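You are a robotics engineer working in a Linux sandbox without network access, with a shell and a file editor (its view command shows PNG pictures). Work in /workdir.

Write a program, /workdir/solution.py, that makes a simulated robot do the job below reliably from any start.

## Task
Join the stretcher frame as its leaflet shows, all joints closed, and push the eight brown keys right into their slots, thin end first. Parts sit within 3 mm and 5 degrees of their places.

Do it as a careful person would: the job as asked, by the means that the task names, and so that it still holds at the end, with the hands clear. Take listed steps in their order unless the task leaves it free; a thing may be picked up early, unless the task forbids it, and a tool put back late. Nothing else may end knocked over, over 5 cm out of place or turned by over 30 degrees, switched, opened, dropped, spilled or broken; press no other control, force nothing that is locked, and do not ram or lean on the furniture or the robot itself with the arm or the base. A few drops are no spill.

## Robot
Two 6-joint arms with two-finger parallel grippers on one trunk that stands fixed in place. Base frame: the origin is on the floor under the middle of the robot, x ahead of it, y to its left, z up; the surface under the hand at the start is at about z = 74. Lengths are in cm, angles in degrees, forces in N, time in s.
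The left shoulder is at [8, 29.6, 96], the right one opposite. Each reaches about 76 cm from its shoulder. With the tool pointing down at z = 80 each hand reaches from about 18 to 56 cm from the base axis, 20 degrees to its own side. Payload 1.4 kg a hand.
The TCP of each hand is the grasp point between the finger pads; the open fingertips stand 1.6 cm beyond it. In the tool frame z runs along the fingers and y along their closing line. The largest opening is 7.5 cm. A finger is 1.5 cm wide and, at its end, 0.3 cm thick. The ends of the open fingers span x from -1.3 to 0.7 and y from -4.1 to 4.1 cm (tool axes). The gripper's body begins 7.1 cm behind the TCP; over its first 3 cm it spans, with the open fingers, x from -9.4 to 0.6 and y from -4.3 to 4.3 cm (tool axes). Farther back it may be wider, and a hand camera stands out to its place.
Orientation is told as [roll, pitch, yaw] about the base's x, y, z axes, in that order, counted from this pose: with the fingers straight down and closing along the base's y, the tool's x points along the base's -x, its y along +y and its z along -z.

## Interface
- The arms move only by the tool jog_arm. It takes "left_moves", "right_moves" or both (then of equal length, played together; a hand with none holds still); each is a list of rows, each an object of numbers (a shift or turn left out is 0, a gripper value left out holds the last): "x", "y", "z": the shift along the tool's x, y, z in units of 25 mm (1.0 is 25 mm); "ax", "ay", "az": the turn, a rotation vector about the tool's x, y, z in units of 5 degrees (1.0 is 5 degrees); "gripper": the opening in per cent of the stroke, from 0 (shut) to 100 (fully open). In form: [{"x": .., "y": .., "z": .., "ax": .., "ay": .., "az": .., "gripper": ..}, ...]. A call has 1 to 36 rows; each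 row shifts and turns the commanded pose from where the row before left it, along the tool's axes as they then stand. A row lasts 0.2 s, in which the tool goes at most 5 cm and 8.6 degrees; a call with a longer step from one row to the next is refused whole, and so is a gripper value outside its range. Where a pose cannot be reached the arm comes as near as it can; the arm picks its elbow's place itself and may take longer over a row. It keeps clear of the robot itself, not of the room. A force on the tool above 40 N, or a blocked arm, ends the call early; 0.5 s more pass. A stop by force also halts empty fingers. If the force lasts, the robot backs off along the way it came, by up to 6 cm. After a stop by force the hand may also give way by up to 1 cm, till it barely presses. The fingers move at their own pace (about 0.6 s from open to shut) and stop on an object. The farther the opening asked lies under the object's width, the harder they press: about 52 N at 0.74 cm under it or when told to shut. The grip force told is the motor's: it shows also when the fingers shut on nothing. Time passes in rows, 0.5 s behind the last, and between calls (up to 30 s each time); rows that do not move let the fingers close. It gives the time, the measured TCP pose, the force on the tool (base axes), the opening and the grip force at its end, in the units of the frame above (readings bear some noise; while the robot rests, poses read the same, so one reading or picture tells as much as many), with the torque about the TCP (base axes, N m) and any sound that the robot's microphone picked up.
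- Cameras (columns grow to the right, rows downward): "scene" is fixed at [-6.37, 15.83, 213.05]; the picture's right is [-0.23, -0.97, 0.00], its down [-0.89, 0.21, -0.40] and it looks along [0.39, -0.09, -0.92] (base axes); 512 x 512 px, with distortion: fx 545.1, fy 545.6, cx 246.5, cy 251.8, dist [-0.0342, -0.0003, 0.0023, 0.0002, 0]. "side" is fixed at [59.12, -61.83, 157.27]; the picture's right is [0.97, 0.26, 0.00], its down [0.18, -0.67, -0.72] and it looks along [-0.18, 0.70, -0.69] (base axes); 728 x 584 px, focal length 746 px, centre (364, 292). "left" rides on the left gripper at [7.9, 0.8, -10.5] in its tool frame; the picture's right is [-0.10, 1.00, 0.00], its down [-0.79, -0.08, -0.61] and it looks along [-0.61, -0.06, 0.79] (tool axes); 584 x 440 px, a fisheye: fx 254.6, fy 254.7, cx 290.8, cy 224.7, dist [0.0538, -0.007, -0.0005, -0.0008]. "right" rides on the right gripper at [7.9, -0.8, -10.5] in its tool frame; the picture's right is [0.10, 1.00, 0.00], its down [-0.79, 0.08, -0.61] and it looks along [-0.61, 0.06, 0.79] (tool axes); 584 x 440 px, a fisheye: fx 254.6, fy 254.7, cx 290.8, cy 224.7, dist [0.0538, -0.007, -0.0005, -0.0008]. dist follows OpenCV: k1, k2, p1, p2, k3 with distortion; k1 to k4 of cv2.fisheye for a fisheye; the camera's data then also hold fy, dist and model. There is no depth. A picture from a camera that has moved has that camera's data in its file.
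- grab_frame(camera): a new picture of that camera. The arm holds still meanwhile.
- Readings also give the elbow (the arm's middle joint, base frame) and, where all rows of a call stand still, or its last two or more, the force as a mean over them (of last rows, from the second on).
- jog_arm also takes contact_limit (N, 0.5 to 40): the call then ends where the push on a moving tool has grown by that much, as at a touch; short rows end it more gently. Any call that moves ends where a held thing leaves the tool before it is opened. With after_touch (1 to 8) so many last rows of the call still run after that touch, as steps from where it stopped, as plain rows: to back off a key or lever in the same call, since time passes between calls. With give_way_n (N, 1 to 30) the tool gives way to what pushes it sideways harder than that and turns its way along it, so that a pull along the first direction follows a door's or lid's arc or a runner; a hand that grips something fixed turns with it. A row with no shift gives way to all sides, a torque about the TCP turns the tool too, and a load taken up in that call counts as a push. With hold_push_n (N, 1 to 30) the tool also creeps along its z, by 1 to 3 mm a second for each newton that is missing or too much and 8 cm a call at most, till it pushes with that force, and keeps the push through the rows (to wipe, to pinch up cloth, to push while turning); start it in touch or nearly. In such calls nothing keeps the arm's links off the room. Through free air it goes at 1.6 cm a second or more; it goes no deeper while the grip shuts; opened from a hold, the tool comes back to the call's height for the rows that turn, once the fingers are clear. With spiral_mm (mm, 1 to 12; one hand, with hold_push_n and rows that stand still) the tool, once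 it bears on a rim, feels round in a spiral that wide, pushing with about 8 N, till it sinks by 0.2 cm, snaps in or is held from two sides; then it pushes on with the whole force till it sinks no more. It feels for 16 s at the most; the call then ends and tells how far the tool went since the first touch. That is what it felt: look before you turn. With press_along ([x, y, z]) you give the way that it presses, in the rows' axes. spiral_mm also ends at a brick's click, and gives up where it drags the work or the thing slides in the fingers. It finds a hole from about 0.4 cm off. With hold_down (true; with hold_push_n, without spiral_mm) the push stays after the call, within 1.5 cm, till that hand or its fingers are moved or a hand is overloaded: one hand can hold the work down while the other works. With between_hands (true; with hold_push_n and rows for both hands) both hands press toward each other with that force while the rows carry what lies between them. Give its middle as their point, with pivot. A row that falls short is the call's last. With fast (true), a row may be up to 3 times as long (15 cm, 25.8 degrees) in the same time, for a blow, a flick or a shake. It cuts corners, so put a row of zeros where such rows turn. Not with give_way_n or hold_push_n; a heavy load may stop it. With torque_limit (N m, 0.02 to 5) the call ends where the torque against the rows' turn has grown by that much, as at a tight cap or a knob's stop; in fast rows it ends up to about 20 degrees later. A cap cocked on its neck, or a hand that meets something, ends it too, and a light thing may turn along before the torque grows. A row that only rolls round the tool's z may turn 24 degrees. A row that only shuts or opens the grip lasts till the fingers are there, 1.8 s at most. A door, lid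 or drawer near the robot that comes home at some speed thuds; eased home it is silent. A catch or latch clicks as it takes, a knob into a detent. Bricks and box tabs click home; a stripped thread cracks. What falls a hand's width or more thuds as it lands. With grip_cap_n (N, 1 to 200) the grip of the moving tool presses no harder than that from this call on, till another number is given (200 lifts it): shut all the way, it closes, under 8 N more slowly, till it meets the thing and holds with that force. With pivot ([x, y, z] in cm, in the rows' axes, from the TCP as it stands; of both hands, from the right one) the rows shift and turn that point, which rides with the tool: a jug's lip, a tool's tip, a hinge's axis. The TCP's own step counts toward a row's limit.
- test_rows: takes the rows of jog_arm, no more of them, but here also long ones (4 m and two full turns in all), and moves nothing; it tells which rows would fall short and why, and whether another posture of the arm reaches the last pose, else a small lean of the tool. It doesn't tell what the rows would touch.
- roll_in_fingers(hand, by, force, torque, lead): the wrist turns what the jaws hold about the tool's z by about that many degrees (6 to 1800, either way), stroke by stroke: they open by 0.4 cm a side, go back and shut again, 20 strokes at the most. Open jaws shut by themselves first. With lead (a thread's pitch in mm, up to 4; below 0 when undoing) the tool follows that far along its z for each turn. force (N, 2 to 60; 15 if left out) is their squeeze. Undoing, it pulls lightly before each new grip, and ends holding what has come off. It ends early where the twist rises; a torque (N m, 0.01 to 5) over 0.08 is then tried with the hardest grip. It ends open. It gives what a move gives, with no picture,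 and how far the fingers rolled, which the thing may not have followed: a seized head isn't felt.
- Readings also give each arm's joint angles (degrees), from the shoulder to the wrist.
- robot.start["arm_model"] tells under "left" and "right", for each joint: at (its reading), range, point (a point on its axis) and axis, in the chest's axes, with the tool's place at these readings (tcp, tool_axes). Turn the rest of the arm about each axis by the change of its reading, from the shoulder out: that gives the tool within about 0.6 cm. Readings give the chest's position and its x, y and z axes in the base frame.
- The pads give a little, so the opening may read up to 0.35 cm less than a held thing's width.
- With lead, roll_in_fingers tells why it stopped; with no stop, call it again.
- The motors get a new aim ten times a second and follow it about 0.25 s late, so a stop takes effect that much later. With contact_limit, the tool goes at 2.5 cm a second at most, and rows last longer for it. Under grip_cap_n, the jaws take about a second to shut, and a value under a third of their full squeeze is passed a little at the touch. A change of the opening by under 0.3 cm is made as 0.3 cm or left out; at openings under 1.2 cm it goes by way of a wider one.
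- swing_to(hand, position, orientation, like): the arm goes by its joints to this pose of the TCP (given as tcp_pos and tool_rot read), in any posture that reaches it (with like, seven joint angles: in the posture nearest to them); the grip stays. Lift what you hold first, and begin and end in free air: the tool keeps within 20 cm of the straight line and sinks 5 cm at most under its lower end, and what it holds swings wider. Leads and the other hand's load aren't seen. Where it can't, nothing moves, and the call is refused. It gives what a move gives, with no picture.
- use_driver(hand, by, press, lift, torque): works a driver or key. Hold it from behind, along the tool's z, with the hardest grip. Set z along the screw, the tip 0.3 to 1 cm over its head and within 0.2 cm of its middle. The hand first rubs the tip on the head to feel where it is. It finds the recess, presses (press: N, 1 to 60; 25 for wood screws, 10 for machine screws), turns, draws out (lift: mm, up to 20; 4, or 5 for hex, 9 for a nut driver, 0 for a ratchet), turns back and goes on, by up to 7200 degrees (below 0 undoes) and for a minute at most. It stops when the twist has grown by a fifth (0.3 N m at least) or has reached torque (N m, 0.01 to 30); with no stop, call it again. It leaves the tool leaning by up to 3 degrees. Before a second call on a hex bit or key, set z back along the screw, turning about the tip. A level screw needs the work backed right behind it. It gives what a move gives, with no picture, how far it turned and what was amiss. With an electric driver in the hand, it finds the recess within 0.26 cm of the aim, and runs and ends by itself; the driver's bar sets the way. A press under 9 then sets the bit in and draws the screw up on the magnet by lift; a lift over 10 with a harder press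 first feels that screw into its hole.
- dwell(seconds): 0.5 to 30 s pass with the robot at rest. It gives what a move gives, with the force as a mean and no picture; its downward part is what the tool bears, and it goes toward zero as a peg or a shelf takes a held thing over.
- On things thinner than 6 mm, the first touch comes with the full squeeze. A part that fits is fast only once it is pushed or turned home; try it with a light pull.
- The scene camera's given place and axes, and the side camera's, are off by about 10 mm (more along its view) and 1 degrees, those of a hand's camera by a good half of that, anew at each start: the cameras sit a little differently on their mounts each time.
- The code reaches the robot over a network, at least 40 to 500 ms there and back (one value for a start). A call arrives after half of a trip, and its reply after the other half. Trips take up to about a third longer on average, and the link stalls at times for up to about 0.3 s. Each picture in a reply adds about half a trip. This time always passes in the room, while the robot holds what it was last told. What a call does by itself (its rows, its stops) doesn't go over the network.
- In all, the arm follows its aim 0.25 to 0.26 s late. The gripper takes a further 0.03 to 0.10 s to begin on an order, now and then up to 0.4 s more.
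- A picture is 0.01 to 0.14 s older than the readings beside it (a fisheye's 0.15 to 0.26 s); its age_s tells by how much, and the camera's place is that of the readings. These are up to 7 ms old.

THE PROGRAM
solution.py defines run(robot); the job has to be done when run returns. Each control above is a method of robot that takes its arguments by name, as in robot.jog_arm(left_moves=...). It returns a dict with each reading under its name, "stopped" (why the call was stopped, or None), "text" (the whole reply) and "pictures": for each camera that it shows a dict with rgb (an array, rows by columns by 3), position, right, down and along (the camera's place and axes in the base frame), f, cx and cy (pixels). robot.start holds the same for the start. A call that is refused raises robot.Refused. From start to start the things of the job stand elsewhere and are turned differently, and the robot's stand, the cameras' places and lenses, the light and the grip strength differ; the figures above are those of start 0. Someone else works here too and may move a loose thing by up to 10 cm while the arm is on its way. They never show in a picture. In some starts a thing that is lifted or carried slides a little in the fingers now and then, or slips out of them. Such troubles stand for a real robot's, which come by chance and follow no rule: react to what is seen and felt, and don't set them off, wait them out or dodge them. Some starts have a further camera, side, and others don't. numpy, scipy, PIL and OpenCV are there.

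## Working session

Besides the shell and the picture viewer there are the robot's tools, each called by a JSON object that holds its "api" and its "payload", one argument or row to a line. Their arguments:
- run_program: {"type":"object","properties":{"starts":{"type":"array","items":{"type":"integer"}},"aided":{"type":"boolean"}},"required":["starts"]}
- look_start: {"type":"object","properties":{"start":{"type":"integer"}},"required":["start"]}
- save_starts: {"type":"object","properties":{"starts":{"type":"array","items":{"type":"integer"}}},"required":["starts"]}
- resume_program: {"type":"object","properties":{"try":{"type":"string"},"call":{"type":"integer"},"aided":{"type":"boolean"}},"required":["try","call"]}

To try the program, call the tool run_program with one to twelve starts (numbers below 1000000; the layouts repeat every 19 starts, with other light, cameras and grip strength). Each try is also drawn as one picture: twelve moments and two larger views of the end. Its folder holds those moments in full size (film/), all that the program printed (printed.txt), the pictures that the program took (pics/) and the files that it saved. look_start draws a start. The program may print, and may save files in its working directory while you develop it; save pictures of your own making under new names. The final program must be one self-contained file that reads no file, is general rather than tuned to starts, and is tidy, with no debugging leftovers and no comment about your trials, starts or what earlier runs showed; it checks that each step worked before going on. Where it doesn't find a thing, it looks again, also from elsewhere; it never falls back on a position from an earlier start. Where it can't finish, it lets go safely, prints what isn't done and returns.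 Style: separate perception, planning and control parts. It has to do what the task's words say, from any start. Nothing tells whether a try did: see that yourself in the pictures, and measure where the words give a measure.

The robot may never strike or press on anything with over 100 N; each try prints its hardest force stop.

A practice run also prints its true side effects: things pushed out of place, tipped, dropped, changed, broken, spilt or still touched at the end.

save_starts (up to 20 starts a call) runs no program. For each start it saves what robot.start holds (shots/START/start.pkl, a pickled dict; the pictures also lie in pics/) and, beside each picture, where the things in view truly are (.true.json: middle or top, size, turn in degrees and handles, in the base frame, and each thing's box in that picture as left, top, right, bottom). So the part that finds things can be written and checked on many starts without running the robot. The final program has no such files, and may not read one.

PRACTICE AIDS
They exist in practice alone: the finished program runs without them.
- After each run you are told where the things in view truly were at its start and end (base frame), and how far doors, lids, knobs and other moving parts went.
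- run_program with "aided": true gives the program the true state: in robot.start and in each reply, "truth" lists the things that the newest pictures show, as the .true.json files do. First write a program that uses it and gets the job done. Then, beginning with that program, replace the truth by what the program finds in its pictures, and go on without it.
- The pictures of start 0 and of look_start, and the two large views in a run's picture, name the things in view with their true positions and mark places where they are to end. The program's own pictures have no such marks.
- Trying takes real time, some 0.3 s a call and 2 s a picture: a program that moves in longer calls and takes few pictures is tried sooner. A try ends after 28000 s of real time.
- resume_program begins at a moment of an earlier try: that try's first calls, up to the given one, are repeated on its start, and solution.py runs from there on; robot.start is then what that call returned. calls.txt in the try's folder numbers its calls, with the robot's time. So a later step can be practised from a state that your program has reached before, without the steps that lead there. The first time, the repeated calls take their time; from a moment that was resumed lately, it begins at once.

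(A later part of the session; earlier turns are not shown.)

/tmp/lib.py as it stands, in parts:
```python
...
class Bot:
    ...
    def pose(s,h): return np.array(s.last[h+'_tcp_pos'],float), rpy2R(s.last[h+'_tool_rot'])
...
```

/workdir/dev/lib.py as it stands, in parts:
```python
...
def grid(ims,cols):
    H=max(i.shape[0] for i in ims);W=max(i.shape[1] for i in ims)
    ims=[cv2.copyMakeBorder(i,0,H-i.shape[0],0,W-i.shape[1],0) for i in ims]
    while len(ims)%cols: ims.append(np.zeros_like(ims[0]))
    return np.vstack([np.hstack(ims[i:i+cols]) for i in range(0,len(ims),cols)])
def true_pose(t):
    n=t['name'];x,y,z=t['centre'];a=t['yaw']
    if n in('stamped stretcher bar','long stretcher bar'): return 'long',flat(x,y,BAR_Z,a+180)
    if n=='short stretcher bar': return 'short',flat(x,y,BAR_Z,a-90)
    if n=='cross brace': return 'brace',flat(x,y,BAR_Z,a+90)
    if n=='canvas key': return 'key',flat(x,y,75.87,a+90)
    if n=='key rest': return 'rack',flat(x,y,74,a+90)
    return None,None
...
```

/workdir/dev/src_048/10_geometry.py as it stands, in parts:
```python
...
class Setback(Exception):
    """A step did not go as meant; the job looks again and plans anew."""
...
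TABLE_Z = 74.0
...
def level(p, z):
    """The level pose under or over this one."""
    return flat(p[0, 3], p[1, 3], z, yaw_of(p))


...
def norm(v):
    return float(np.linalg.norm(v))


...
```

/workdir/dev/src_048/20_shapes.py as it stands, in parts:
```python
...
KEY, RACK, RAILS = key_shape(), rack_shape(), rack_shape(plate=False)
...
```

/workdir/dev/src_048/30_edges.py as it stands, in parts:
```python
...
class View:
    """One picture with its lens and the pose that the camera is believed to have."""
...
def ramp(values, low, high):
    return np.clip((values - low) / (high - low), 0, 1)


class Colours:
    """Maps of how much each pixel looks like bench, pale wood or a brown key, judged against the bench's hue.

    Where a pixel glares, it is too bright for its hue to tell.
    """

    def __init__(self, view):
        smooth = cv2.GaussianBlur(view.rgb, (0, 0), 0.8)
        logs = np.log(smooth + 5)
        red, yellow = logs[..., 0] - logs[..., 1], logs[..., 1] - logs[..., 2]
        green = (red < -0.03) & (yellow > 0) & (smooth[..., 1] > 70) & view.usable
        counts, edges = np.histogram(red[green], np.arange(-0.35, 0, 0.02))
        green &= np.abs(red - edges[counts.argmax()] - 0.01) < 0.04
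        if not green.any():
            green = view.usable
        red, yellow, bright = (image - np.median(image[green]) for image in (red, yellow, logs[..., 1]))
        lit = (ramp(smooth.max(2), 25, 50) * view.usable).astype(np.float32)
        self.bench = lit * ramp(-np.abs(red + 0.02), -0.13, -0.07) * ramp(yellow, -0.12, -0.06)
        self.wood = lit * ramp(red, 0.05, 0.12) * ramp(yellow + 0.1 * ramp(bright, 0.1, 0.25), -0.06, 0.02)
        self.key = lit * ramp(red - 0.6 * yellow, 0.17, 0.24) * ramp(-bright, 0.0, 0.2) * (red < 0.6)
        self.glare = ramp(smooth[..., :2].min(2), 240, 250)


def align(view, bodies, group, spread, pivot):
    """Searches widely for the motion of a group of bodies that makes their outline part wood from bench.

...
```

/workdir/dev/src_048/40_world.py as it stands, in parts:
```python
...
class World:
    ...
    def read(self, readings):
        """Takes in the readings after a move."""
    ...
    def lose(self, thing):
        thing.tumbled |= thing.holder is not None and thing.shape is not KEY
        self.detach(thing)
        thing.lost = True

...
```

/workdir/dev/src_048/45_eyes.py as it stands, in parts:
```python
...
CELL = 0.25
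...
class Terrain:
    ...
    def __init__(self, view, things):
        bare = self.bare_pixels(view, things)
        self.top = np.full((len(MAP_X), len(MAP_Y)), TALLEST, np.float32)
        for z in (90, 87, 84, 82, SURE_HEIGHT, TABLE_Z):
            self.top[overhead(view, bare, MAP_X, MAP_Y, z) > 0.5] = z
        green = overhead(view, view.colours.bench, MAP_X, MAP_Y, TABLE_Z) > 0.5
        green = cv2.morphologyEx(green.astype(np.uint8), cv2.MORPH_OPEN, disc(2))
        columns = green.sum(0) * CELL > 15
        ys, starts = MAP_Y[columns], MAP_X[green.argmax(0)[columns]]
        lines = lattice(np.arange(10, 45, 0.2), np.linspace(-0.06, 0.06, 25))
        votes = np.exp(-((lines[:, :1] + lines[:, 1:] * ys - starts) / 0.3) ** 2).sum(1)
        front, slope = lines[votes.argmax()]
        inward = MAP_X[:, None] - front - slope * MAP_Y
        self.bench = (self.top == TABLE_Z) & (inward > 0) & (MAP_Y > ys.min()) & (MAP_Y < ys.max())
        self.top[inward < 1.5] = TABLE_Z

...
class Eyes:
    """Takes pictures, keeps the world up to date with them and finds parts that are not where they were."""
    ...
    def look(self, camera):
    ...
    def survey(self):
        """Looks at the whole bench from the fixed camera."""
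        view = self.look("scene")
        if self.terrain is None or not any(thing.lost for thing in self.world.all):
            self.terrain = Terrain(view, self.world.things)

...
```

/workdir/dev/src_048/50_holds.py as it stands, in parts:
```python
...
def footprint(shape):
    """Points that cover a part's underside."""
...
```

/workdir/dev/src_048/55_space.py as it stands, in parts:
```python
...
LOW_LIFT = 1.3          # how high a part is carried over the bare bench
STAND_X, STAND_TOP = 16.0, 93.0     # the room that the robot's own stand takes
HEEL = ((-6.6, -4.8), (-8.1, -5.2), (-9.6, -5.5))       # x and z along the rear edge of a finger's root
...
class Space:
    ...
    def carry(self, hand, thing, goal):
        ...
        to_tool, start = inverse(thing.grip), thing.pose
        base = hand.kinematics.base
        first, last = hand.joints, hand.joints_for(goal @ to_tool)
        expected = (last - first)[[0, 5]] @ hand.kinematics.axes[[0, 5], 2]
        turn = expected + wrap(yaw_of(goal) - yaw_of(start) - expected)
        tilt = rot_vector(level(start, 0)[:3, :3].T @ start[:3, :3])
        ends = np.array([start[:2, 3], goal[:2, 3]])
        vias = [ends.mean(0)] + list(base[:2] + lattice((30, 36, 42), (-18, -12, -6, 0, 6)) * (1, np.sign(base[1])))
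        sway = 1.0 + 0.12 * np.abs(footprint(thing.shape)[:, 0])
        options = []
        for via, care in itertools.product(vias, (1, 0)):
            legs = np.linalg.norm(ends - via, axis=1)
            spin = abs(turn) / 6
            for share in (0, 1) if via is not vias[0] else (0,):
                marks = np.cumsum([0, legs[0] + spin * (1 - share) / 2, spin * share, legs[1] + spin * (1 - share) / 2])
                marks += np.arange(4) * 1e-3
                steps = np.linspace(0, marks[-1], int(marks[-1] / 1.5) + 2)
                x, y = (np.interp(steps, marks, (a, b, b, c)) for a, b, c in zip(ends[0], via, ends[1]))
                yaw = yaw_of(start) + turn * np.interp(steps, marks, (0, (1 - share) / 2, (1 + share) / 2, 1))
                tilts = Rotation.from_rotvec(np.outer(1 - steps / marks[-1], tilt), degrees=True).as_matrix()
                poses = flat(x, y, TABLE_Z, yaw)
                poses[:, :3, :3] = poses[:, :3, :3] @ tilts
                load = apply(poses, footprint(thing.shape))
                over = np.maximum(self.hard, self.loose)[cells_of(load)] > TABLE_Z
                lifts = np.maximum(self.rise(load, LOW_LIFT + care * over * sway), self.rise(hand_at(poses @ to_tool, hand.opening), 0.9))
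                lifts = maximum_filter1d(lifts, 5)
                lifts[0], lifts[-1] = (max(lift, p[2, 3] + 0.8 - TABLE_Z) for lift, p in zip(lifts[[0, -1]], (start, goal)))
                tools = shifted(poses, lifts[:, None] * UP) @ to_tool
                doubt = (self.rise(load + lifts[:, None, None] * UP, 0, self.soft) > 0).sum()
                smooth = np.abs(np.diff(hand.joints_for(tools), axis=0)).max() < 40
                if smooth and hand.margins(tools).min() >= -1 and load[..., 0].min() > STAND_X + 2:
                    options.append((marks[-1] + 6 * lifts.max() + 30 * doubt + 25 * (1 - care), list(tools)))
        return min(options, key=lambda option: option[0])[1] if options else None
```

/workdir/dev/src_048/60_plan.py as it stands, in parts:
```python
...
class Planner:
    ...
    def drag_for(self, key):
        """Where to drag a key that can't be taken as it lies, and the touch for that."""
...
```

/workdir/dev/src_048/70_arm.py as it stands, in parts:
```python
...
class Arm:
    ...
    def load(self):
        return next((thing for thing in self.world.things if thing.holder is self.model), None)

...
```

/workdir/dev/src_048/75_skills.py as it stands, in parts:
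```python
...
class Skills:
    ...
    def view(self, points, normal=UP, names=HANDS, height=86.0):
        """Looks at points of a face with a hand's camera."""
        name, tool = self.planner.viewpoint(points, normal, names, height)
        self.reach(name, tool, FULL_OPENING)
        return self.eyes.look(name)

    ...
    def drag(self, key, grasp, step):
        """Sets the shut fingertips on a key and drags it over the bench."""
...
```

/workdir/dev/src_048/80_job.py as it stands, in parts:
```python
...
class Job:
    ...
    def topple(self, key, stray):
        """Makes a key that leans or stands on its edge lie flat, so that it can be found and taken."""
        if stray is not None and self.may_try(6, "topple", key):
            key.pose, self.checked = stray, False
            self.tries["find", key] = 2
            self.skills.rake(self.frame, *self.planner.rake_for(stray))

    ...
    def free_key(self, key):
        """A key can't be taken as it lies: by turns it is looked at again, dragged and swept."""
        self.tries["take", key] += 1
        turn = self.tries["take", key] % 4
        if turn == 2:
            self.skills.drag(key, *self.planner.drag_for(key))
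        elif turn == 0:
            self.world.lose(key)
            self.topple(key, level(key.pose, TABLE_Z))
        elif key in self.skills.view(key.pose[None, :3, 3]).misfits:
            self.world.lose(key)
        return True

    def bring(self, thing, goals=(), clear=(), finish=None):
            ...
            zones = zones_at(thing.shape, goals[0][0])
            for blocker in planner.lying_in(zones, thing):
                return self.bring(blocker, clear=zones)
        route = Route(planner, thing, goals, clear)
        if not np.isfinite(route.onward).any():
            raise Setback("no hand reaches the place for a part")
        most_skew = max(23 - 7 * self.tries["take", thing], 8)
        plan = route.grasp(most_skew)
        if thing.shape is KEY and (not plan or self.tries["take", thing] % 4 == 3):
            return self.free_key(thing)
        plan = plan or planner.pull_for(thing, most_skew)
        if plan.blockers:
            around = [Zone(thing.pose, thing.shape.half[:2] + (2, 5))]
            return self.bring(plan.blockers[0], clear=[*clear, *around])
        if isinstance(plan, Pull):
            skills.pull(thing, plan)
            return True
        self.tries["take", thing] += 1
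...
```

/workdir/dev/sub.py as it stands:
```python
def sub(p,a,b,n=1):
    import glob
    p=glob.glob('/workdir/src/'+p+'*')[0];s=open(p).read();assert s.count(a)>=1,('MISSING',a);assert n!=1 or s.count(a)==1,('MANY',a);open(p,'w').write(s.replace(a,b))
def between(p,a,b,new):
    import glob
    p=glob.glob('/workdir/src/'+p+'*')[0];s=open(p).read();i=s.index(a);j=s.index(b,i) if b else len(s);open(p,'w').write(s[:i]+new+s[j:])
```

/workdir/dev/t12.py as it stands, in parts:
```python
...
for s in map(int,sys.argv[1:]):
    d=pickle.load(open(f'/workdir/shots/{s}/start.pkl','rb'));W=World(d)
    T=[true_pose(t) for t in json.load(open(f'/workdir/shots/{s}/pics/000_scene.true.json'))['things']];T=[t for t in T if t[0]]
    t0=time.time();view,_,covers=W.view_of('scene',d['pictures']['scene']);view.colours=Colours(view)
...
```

View /workdir/pics/m.png

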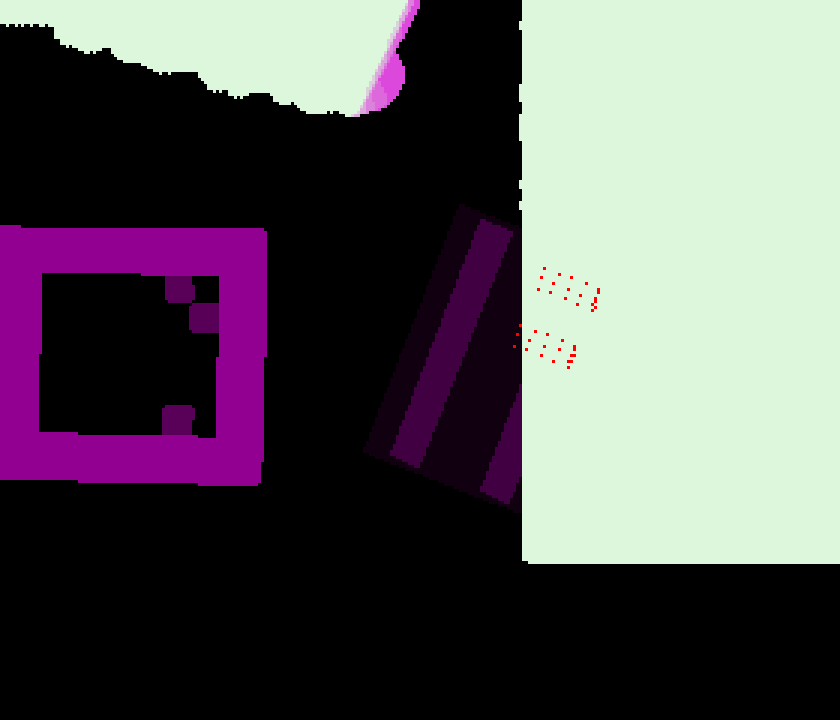

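```bash
cd /workdir && cat > /tmp/e.py <<'EOF'
exec(open('/workdir/dev/sub.py').read())
sub('30', '''        green = (red < -0.03) & (yellow > 0) & (smooth[..., 1] > 70) & view.usable
        counts, edges = np.histogram(red[green], np.arange(-0.35, 0, 0.02))
        green &= np.abs(red - edges[counts.argmax()] - 0.01) < 0.04
''', '''        green = (yellow - red > 0.11) & (smooth[..., 1] > 70) & (smooth.max(2) < 250) & view.usable
        counts, edges = np.histogram(red[green], np.arange(-0.5, 0.13, 0.02))
        peaks = (counts >= 0.2 * counts.max()) & (counts == maximum_filter1d(counts, 7))
        green &= np.abs(red - edges[peaks.argmax()] - 0.01) < 0.04      # of the greenish hues, the bench's is the coolest
''')
sub('55', '''        sway = 1.0 + 0.12 * np.abs(footprint(thing.shape)[:, 0])
        options = []
        for via, care in itertools.product(vias, (1, 0)):
''', '''        sway = 0.12 * np.abs(footprint(thing.shape)[:, 0])
        clearances = [(1.0 + sway, 14), (0.0, 39)] + [(1.0 + sway + MOST_SLIP, 0)] * (thing.shape is not KEY)
        options = []
        for via, (clearance, risk) in itertools.product(vias, clearances):
''')
sub('55', '''LOW_LIFT + care * over * sway)''', '''LOW_LIFT + over * clearance)''')
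sub('55', '''lifts = maximum_filter1d(lifts, 5)''', '''lifts = maximum_filter1d(lifts, 7)''')
sub('55', '''30 * doubt + 25 * (1 - care)''', '''30 * doubt + risk''')
sub('55', '''STAND_X, STAND_TOP =''', '''MOST_SLIP = 1.8         # further room under a bar that passes over things, as it may slide down in the fingers
STAND_X, STAND_TOP =''')
sub('55', '''[(1.0 + sway, 14), (0.0, 39)]''', '''[(1.0 + sway, 16), (0.0, 41)]''')
sub('80', '''        """A key can't be taken as it lies: by turns it is looked at again, dragged and swept."""
        self.tries["take", key] += 1
        turn = self.tries["take", key] % 4
        if turn == 2:
            self.skills.drag(key, *self.planner.drag_for(key))
        elif turn == 0:
            self.world.lose(key)
            self.topple(key, level(key.pose, TABLE_Z))
        elif key in self.skills.view(key.pose[None, :3, 3]).misfits:
            self.world.lose(key)
        return True
''', '''        """A key can't be taken as it lies: by turns it and what is around it are looked at, it is dragged and swept."""
        self.tries["take", key] += 1
        turn = self.tries["take", key] % 4
        if turn == 1 and key in self.skills.view(key.pose[None, :3, 3]).misfits:
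            self.world.lose(key)
        elif turn == 2:
            self.skills.survey()
        elif turn == 3:
            self.skills.drag(key, *self.planner.drag_for(key))
        elif turn == 0:
            self.world.lose(key)
            self.topple(key, level(key.pose, TABLE_Z))
        return True
''')
sub('80', '''        if thing.shape is KEY and (not plan or self.tries["take", thing] % 4 == 3):
''', '''        if thing.shape is KEY and (not plan or self.tries["take", thing] % 8 == 3):
''')
sub('45', '''        columns = green.sum(0) * CELL > 15
''', '''        columns = green.sum(0) * CELL > 15
        if not columns.any():
            raise Setback("the bench can't be made out")
''')
EOF
python3 /tmp/e.py; grep -n "class Setback" src/*; cat > dev/cast2.py <<'EOF'
exec(open('/workdir/dev/lib.py').read())
from PIL import Image
def ref(v,new):
    smooth=cv2.GaussianBlur(v.rgb,(0,0),.8);logs=np.log(smooth+5);red,yellow=logs[...,0]-logs[...,1],logs[...,1]-logs[...,2]
    if new:
        green = (yellow - red > 0.11) & (smooth[..., 1] > 70) & (smooth.max(2) < 250) & v.usable
        counts, edges = np.histogram(red[green], np.arange(-0.5, 0.13, 0.02))
        peaks = (counts >= 0.2 * counts.max()) & (counts == maximum_filter1d(counts, 7))
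        green &= np.abs(red - edges[peaks.argmax()] - 0.01) < 0.04
    else:
        green = (red < -0.03) & (yellow > 0) & (smooth[..., 1] > 70) & v.usable
        counts, edges = np.histogram(red[green], np.arange(-0.35, 0, 0.02))
        green &= np.abs(red - edges[counts.argmax()] - 0.01) < 0.04
    if not green.any(): green=v.usable
    return np.array([np.median(i[green]) for i in (red,yellow,logs[...,1])]+[green.mean()])
np.set_printoptions(precision=2,suppress=True,linewidth=200)
fs=[f for f in sorted(glob.glob('/workdir/runs/048*/pics/*.png'))[::4]+sorted(glob.glob('/workdir/shots/*/pics/*.png')) if 'side' not in f];D=[]
for f in fs:
    p=json.load(open(f[:-3]+'json'));p['rgb']=np.array(Image.open(f).convert('RGB'));v=View(p);a,b=ref(v,0),ref(v,1);D.append(b-a)
    if (np.abs(a-b)[:3]>(.03,.03,.12)).any(): print(f[9:],a,b)
print(len(fs),np.percentile(D,[1,10,50,90,99],axis=0))
EOF
python3 dev/cast2.py
```

```text
src/10_geometry.py:19:class Setback(Exception):
runs/048_start75/pics/1014_right.png [-0.04  0.02  4.89  0.1 ] [-0.13  0.14  5.01  0.17]
runs/048_start75/pics/975_right.png [-0.04  0.02  4.8   0.1 ] [-0.14  0.14  4.83  0.17]
runs/048_start83/pics/000_left.png [-0.03  0.17  5.07  0.02] [-0.02  0.16  5.25  0.25]
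runs/048_start83/pics/017_left.png [-0.04  0.18  4.96  0.05] [-0.02  0.17  5.14  0.28]
runs/048_start83/pics/045_left.png [-0.03  0.18  4.94  0.03] [-0.02  0.17  5.21  0.25]
runs/048_start83/pics/086_left.png [-0.03  0.18  4.96  0.04] [-0.02  0.16  5.22  0.42]
runs/048_start83/pics/137_left.png [-0.04  0.18  4.94  0.03] [-0.02  0.16  5.18  0.44]
runs/048_start83/pics/173_left.png [-0.03  0.17  5.02  0.05] [-0.02  0.17  5.24  0.47]
runs/048_start83/pics/212_left.png [-0.03  0.18  5.04  0.06] [-0.02  0.16  5.2   0.4 ]
runs/048_start83/pics/230_left.png [-0.04  0.18  5.01  0.08] [-0.02  0.17  5.18  0.46]
runs/048_start83/pics/248_left.png [-0.04  0.18  5.02  0.07] [-0.02  0.17  5.2   0.43]
runs/048_start83/pics/264_left.png [-0.03  0.18  5.05  0.04] [-0.02  0.17  5.23  0.33]
runs/048_start83/pics/283_left.png [-0.03  0.18  4.92  0.05] [-0.02  0.17  5.1   0.46]
runs/048_start83/pics/301_left.png [-0.03  0.18  5.03  0.05] [-0.02  0.17  5.2   0.45]
runs/048_start83/pics/315_left.png [-0.03  0.17  5.    0.01] [-0.02  0.17  5.21  0.2 ]
runs/048_start83/pics/336_left.png [-0.03  0.17  5.06  0.02] [-0.02  0.17  5.21  0.24]
runs/048_start83/pics/384_left.png [-0.03  0.18  5.03  0.07] [-0.02  0.17  5.16  0.38]
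runs/048_start83/pics/398_left.png [-0.03  0.18  5.03  0.04] [-0.02  0.17  5.17  0.34]
runs/048_start83/pics/413_left.png [-0.03  0.18  5.06  0.04] [-0.02  0.17  5.19  0.38]
runs/048_start83/pics/591_left.png [-0.03  0.18  4.94  0.05] [-0.02  0.17  5.1   0.3 ]
runs/048_start83/pics/638_left.png [-0.03  0.18  4.96  0.05] [-0.02  0.17  5.14  0.41]
runs/048_start83/pics/649_left.png [-0.03  0.19  4.89  0.03] [-0.02  0.17  5.07  0.32]
runs/048_start83/pics/707_left.png [-0.03  0.18  4.98  0.08] [-0.02  0.16  5.11  0.39]
runs/048_start83/pics/721_left.png [-0.03  0.17  5.11  0.01] [-0.02  0.17  5.24  0.29]
runs/048_start83/pics/873_left.png [-0.03  0.18  4.96  0.08] [-0.02  0.16  5.09  0.39]
runs/048_start83/pics/944_left.png [-0.03  0.18  4.98  0.08] [-0.02  0.16  5.11  0.39]
runs/048_start85/pics/000_scene.png [-0.3   0.45  4.99  0.  ] [0.03 0.24 5.14 0.27]
shots/5026/pics/000_scene.png [-0.16  0.    5.55  0.02] [-0.34 -0.06  5.26  0.18]
shots/5033/pics/000_right.png [-0.04  0.03  5.15  0.09] [-0.16  0.09  5.39  0.08]
shots/5050/pics/000_right.png [-0.04  0.05  5.55  0.03] [-0.11  0.1   5.47  0.02]
shots/5053/pics/000_right.png [-0.06  0.04  4.98  0.08] [-0.09  0.06  5.23  0.05]
shots/5082/pics/000_right.png [-0.05  0.01  5.1   0.07] [-0.19  0.07  5.19  0.07]
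shots/5087/pics/000_left.png [-0.04  0.04  4.83  0.19] [-0.16  0.11  5.23  0.18]
shots/5087/pics/000_scene.png [-0.05  0.02  4.93  0.23] [-0.19  0.09  5.    0.23]
shots/5088/pics/000_left.png [-0.05  0.03  5.56  0.07] [-0.11  0.09  5.43  0.03]
shots/8/pics/000_left.png [-0.04  0.05  5.18  0.34] [-0.17  0.12  5.38  0.17]
shots/85/pics/000_scene.png [-0.3   0.45  4.99  0.  ] [0.03 0.24 5.14 0.27]
1110 [[-0.01 -0.01 -0.03 -0.03]
 [-0.   -0.   -0.   -0.01]
 [-0.    0.    0.   -0.  ]
 [ 0.    0.    0.    0.01]
 [ 0.02  0.01  0.18  0.35]]
```

```bash
cd /workdir && cat > dev/surv.py <<'EOF'
exec(open('/workdir/dev/lib.py').read())
class R:
    def __init__(s,st): s.start=st
    def grab_frame(s,camera): return s.start
for s in sys.argv[1:]:
    st=pickle.load(open(f'/workdir/shots/{s}/start.pkl','rb'));T=json.load(open(f'/workdir/shots/{s}/pics/000_scene.true.json'))
    T=T['things'] if isinstance(T,dict) else T
    E=Eyes(R(st));W=E.world
    try: E.survey()
    except Exception as e: print(s,'EXC',repr(e));continue
    out='';bad=0
    for g,word in ((W.longs,'stretcher bar'),(W.pieces,''),(W.keys,'canvas key')):
        for t in g:
            if t.lost: out+='-';continue
            d=min([norm(np.array(x['centre'][:2])-t.pose[:2,3]) for x in T if word in x['name']] or [99]);out+='o' if d<5 else 'X';bad+=d>=5
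        out+=' '
    print(s,'R' if not W.rack.lost else '-',out,'bench %d'%(E.terrain.bench.sum()*CELL**2),'BAD'*bool(bad),flush=True)
EOF
S=$(ls shots | sort -n | tail -100); (OMP_NUM_THREADS=1 python3 dev/surv.py $(echo $S | cut -d' ' -f1-50) > /tmp/a.txt 2>&1 & OMP_NUM_THREADS=1 python3 dev/surv.py $(echo $S | cut -d' ' -f51-100) > /tmp/b.txt 2>&1; wait); cat /tmp/a.txt /tmp/b.txt | sed 's/bench //' | paste - - - 
```

```text
85 R o- --- oooo----  4630 	5001 - -- oXX --------  3420 BAD	5002 R o- ooo ooooooo-  4690 
5003 R o- ooX oooooooo  4420 BAD	5004 R o- oXo oooooooo  5137 BAD	5005 R oo ooo oooooo--  4617 
5006 R o- ooX oooooooo  4409 BAD	5007 R o- ooo oooo----  4622 	5008 R o- ooX oooooooo  3945 BAD
5009 R o- ooX oooooooo  5104 BAD	5010 R o- oXo ooooooo-  4759 BAD	5011 R o- oX- oooooooo  3717 BAD
5012 R oo ooo ooooo---  3906 	5013 R o- ooo ooooo---  4206 	5014 R o- ooo oooooooo  3947 
5015 R oo ooo oooooooo  4530 	5016 R -- --- oooooooo  4775 	5017 R o- ooo oooooooo  5052 
5018 R o- oo- ooooo---  4284 	5019 R o- Xoo ooooooo-  5139 BAD	5020 R -- ooX ooooo---  3881 BAD
5021 R o- Xoo oooooo--  4028 BAD	5022 R oX ooX oooooooo  5034 BAD	5023 R oo ooo oooooooo  4691 
5024 R oo ooo oooooooo  5546 	5025 - o- Xoo --------  4125 BAD	5026 R o- oXo ooooo---  4708 BAD
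5027 R o- ooX oooooooo  3801 BAD	5028 R o- --- oooooooo  4634 	5029 R o- ooo ooooooo-  4756 
5030 R o- oX- oooooooo  3417 BAD	5031 R oo ooo ooo-----  4174 	5032 R oo ooo ooooooo-  4229 
5033 R o- ooX oooooooo  4411 BAD	5034 R oo o-- ooooooo-  4398 	5035 R oo o-- ooooo---  4903 
5036 R o- ooo oooooooo  4825 	5037 R oo ooo oooooooo  5147 	5038 R oo o-- oooooooo  4648 
5039 R o- Xo- oooooooo  4654 BAD	5040 R oo ooo oooooooo  5842 	5041 R oo oo- oooooooo  5130 
5042 R oo oo- oooooooo  4418 	5043 R oo ooo oooooooo  4451 	5044 R o- oXo oooooooo  4351 BAD
5045 R -- ooX ooo-----  4146 BAD	5046 R oo oo- oooooooo  4204 	5047 R oo o-- oooooooo  4787 
5048 R o- ooX oooooooo  4831 BAD	5049 R o- Xoo oooooooo  4442 BAD	5050 R oo ooo oooooooo  3844 
5051 R oo ooo oooooooo  6415 	5052 R o- ooo oooooooo  4012 	5053 R oo ooo oooooooo  5192 
5054 R oo o-- ooooo---  4719 	5055 R o- ooo oooooooo  4937 	5056 R o- ooX oooooooo  4789 BAD
5057 R oo o-- oooooooo  5175 	5058 R o- ooX oooo----  4466 BAD	5059 R oo ooo ooooooo-  4582 
5060 R o- oX- oooooooo  4462 BAD	5061 R o- ooo oooooooo  4731 	5062 R o- ooo ooooooo-  4122 
5063 R o- ooo oooooooo  4172 	5064 R o- o-- ooooo---  4828 	5065 R oo ooo oooooooo  5116 
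5066 R oo o-- oooooooo  4758 	5067 R o- ooo oooooo--  4380 	5068 R o- ooX oooooooo  3791 BAD
5069 - oo ooo --------  3613 	5070 R oo ooo oooooooo  4376 	5071 R o- oX- oooooooo  4326 BAD
5072 R oo ooo oooooooo  4183 	5073 R oo oo- ooooooo-  4690 	5074 R o- ooo oooooooo  4849 
5075 R oo ooo oooooooo  4438 	5076 - -- ooX --------  4300 BAD	5077 - o- ooX --------  3840 BAD
5078 R o- oo- oooooooo  4028 	5079 R oo ooo oooooooo  5446 	5080 R o- ooo oooooo--  5090 
5081 R o- ooo oooooooo  4142 	5082 R o- oX- oooooooo  4645 BAD	5083 - o- ooo --------  4537 
5084 R o- ooo ooooooo-  4664 	5085 R oX --- oooooooo  4514 BAD	5086 R oo ooo ooooooo-  4739 
5087 R oX oo- oooooooo  4654 BAD	5088 R oo oo- oooooooo  4120 	5089 R o- ooo oooooooo  4279 
5090 R oo ooo ooo-----  5704 	5091 R oo ooo oooooooo  5353 	5092 R oo o-- ooooo---  4855 
5093 R o- ooo oooooooo  4870 	5094 R o- ooo oooo----  4780 	5095 R o- oX- ooooo---  4482 BAD
5096 R o- ooX ooooo---  4200 BAD	5097 R o- ooX oooooooo  4355 BAD	5098 R oo oo- oooooooo  4624 
5099 R o- ooX oooo----  4229 BAD		
```

```bash
cd /workdir && cat > /tmp/t.py <<'EOF'
exec(open('/workdir/dev/lib.py').read())
from PIL import Image
st=pickle.load(open('/workdir/shots/85/start.pkl','rb'))
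f='/workdir/runs/048_start85/pics/004_scene.png';p=json.load(open(f[:-3]+'json'));p['rgb']=np.array(Image.open(f).convert('RGB'))
class R:
    start=st
    def grab_frame(s,camera): return {'pictures':{'scene':p}}
E=Eyes(R());W=E.world
for k in ('left','right'): st[k+'_joint angles']=list(st[k+'_joint angles']);st[k+'_joint angles'][0]=70 if k=='left' else -70
W.read(st)
v=E.look('scene');print([None if t.lost else np.round(t.pose[:2,3],1).tolist() for t in W.all])
ims=[]
def maps(v): 
    c=v.colours;return [v.rgb[...,::-1].astype(np.uint8),(np.dstack([c.key,c.bench,c.wood])*255).astype(np.uint8)]
ims+=maps(v)
for s in (5016,5026,5028):
    s2=pickle.load(open(f'/workdir/shots/{s}/start.pkl','rb'));v=View(s2['pictures']['scene']);v.colours=Colours(v);ims+=maps(v)
cv2.imwrite('/workdir/pics/m.png',grid(ims,4))
EOF
python3 /tmp/t.py
```

```text
[[38.4, -18.1], [60.7, 8.4], None, None, None, None, [36.3, -22.0], [46.6, -20.8], [41.4, -21.4], [31.1, -22.6], None, None, None, None]
```

View /workdir/pics/m.png

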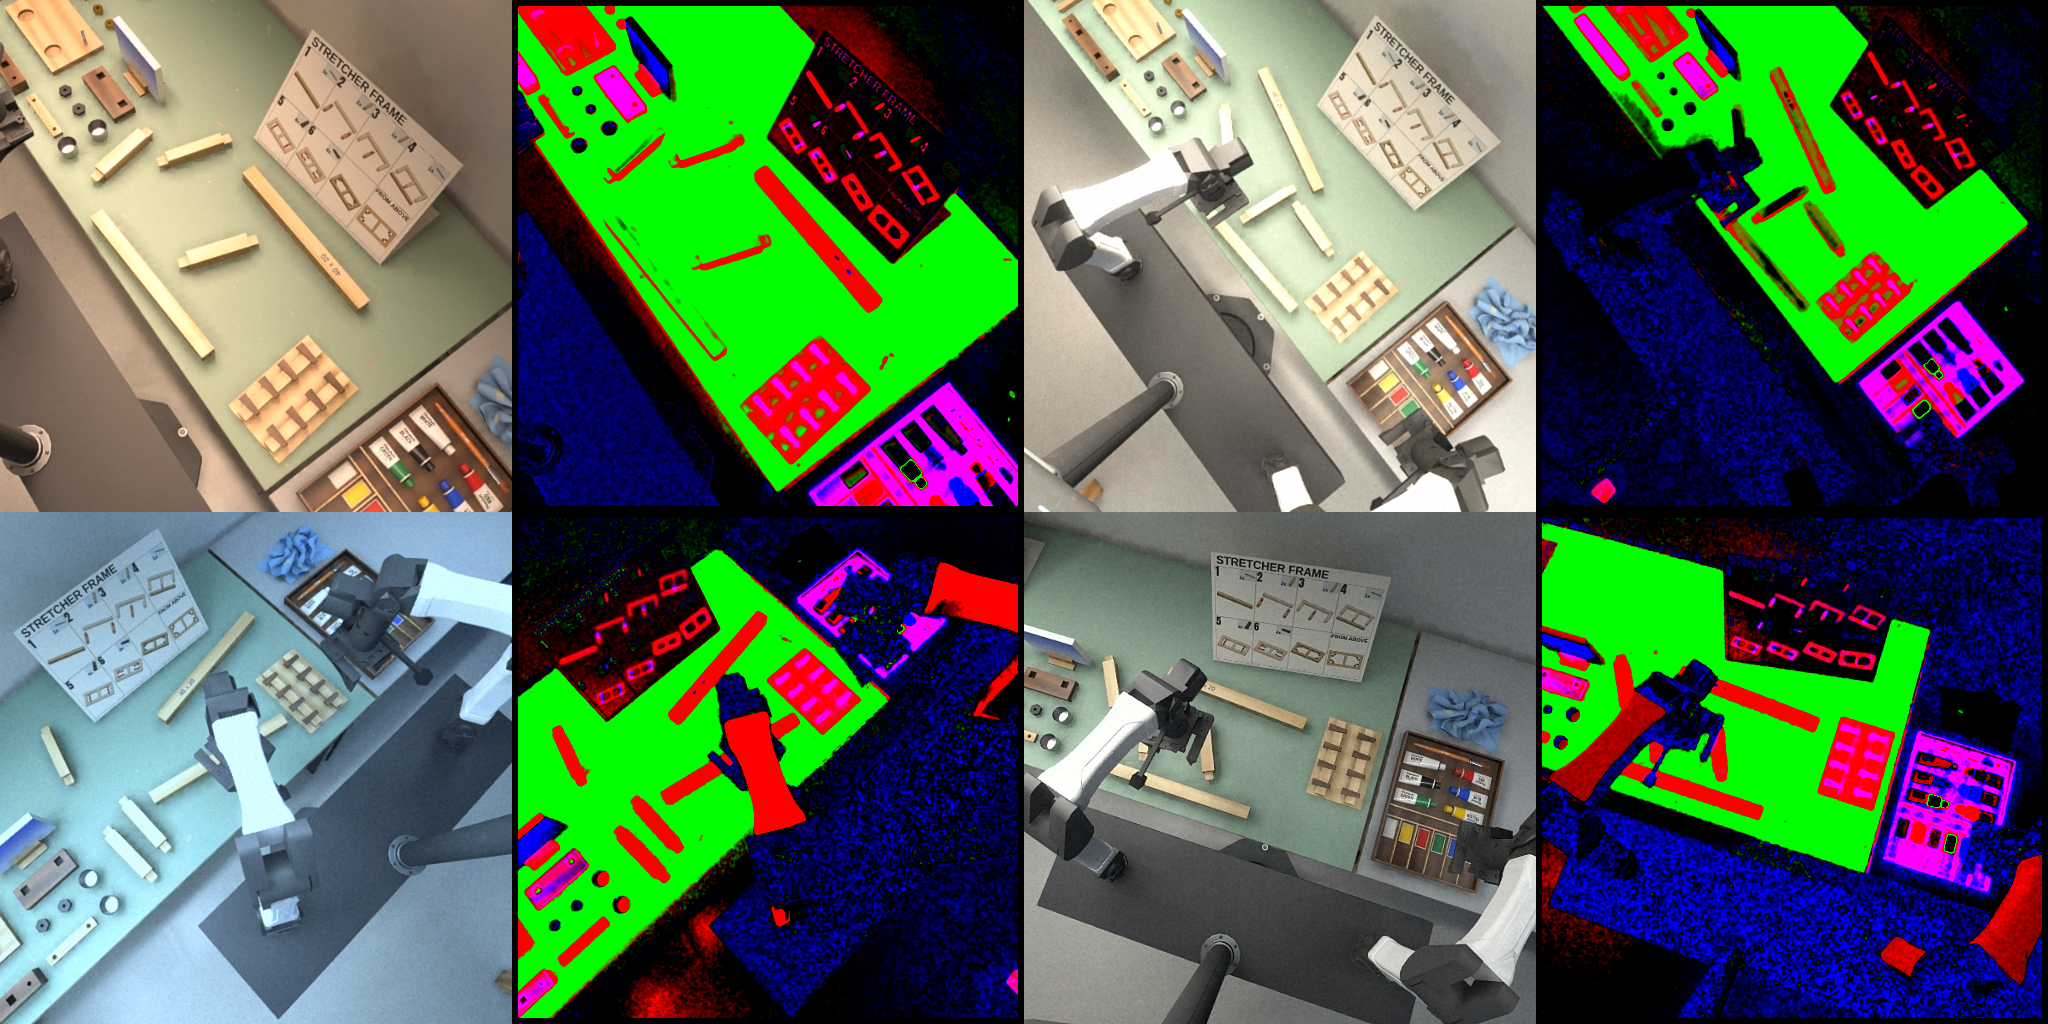

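```bash
cd /workdir && cat > /tmp/e.py <<'EOF'
exec(open('/workdir/dev/sub.py').read())
sub('30', '''        self.glare = ramp(smooth[..., :2].min(2), 240, 250)
''', '''        self.glare = ramp(smooth[..., :2].min(2), 240, 250)
        weight, around = (cv2.GaussianBlur(self.bench * image, (0, 0), 15) for image in (1, logs[..., 0]))
        sheen = ramp(smooth[..., 0], 230, 245) * ramp(weight, 0.2, 0.35) * ramp(logs[..., 0] - around / (weight + 1e-3), 0.07, 0.13)
        self.bench, self.wood = self.bench * (1 - sheen), np.maximum(self.wood, lit * sheen)
''')
sub('30', '''    Where a pixel glares, it is too bright for its hue to tell.
''', '''    Where a pixel glares, it is too bright for its hue to tell; if it outshines the bench around it, it is wood.
''')
EOF
python3 /tmp/e.py; cat >> /tmp/t.py <<'EOF'
ims=ims[:4]
for s,c in ((5088,'left'),(5074,'left'),(5016,'left'),(5040,'left')):
    s2=pickle.load(open(f'/workdir/shots/{s}/start.pkl','rb'));v=View(s2['pictures'][c]);v.colours=Colours(v);ims+=maps(v)
cv2.imwrite('/workdir/pics/m.png',cv2.resize(grid(ims,4),None,fx=.8,fy=.8))
EOF
python3 /tmp/t.py; sed -n '/^class Outline/,/^class Colours/p' src/30_edges.py | grep -n "looks\|def " | cut -c1-170
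```

```text
[[38.3, -18.2], [60.5, 8.3], None, [43.5, 15.8], [28.3, 10.7], None, [36.2, -22.0], [46.5, -20.9], [41.3, -21.5], [31.0, -22.6], None, None, None, None]
2:    """The points on edges of the bodies that should show in a view, with the looks on both sides."""
4:    def __init__(self, view, bodies, pitch=4.0):
33:        self.looks = look[:2, keep]
37:    def points(self, view, bodies):
46:def trace(view, outline, pixels, reach):
73:def fit(view, bodies, free=(), covariance=None, reaches=(8, 5, 3, 2), start=None):
127:def ramp(values, low, high):
```

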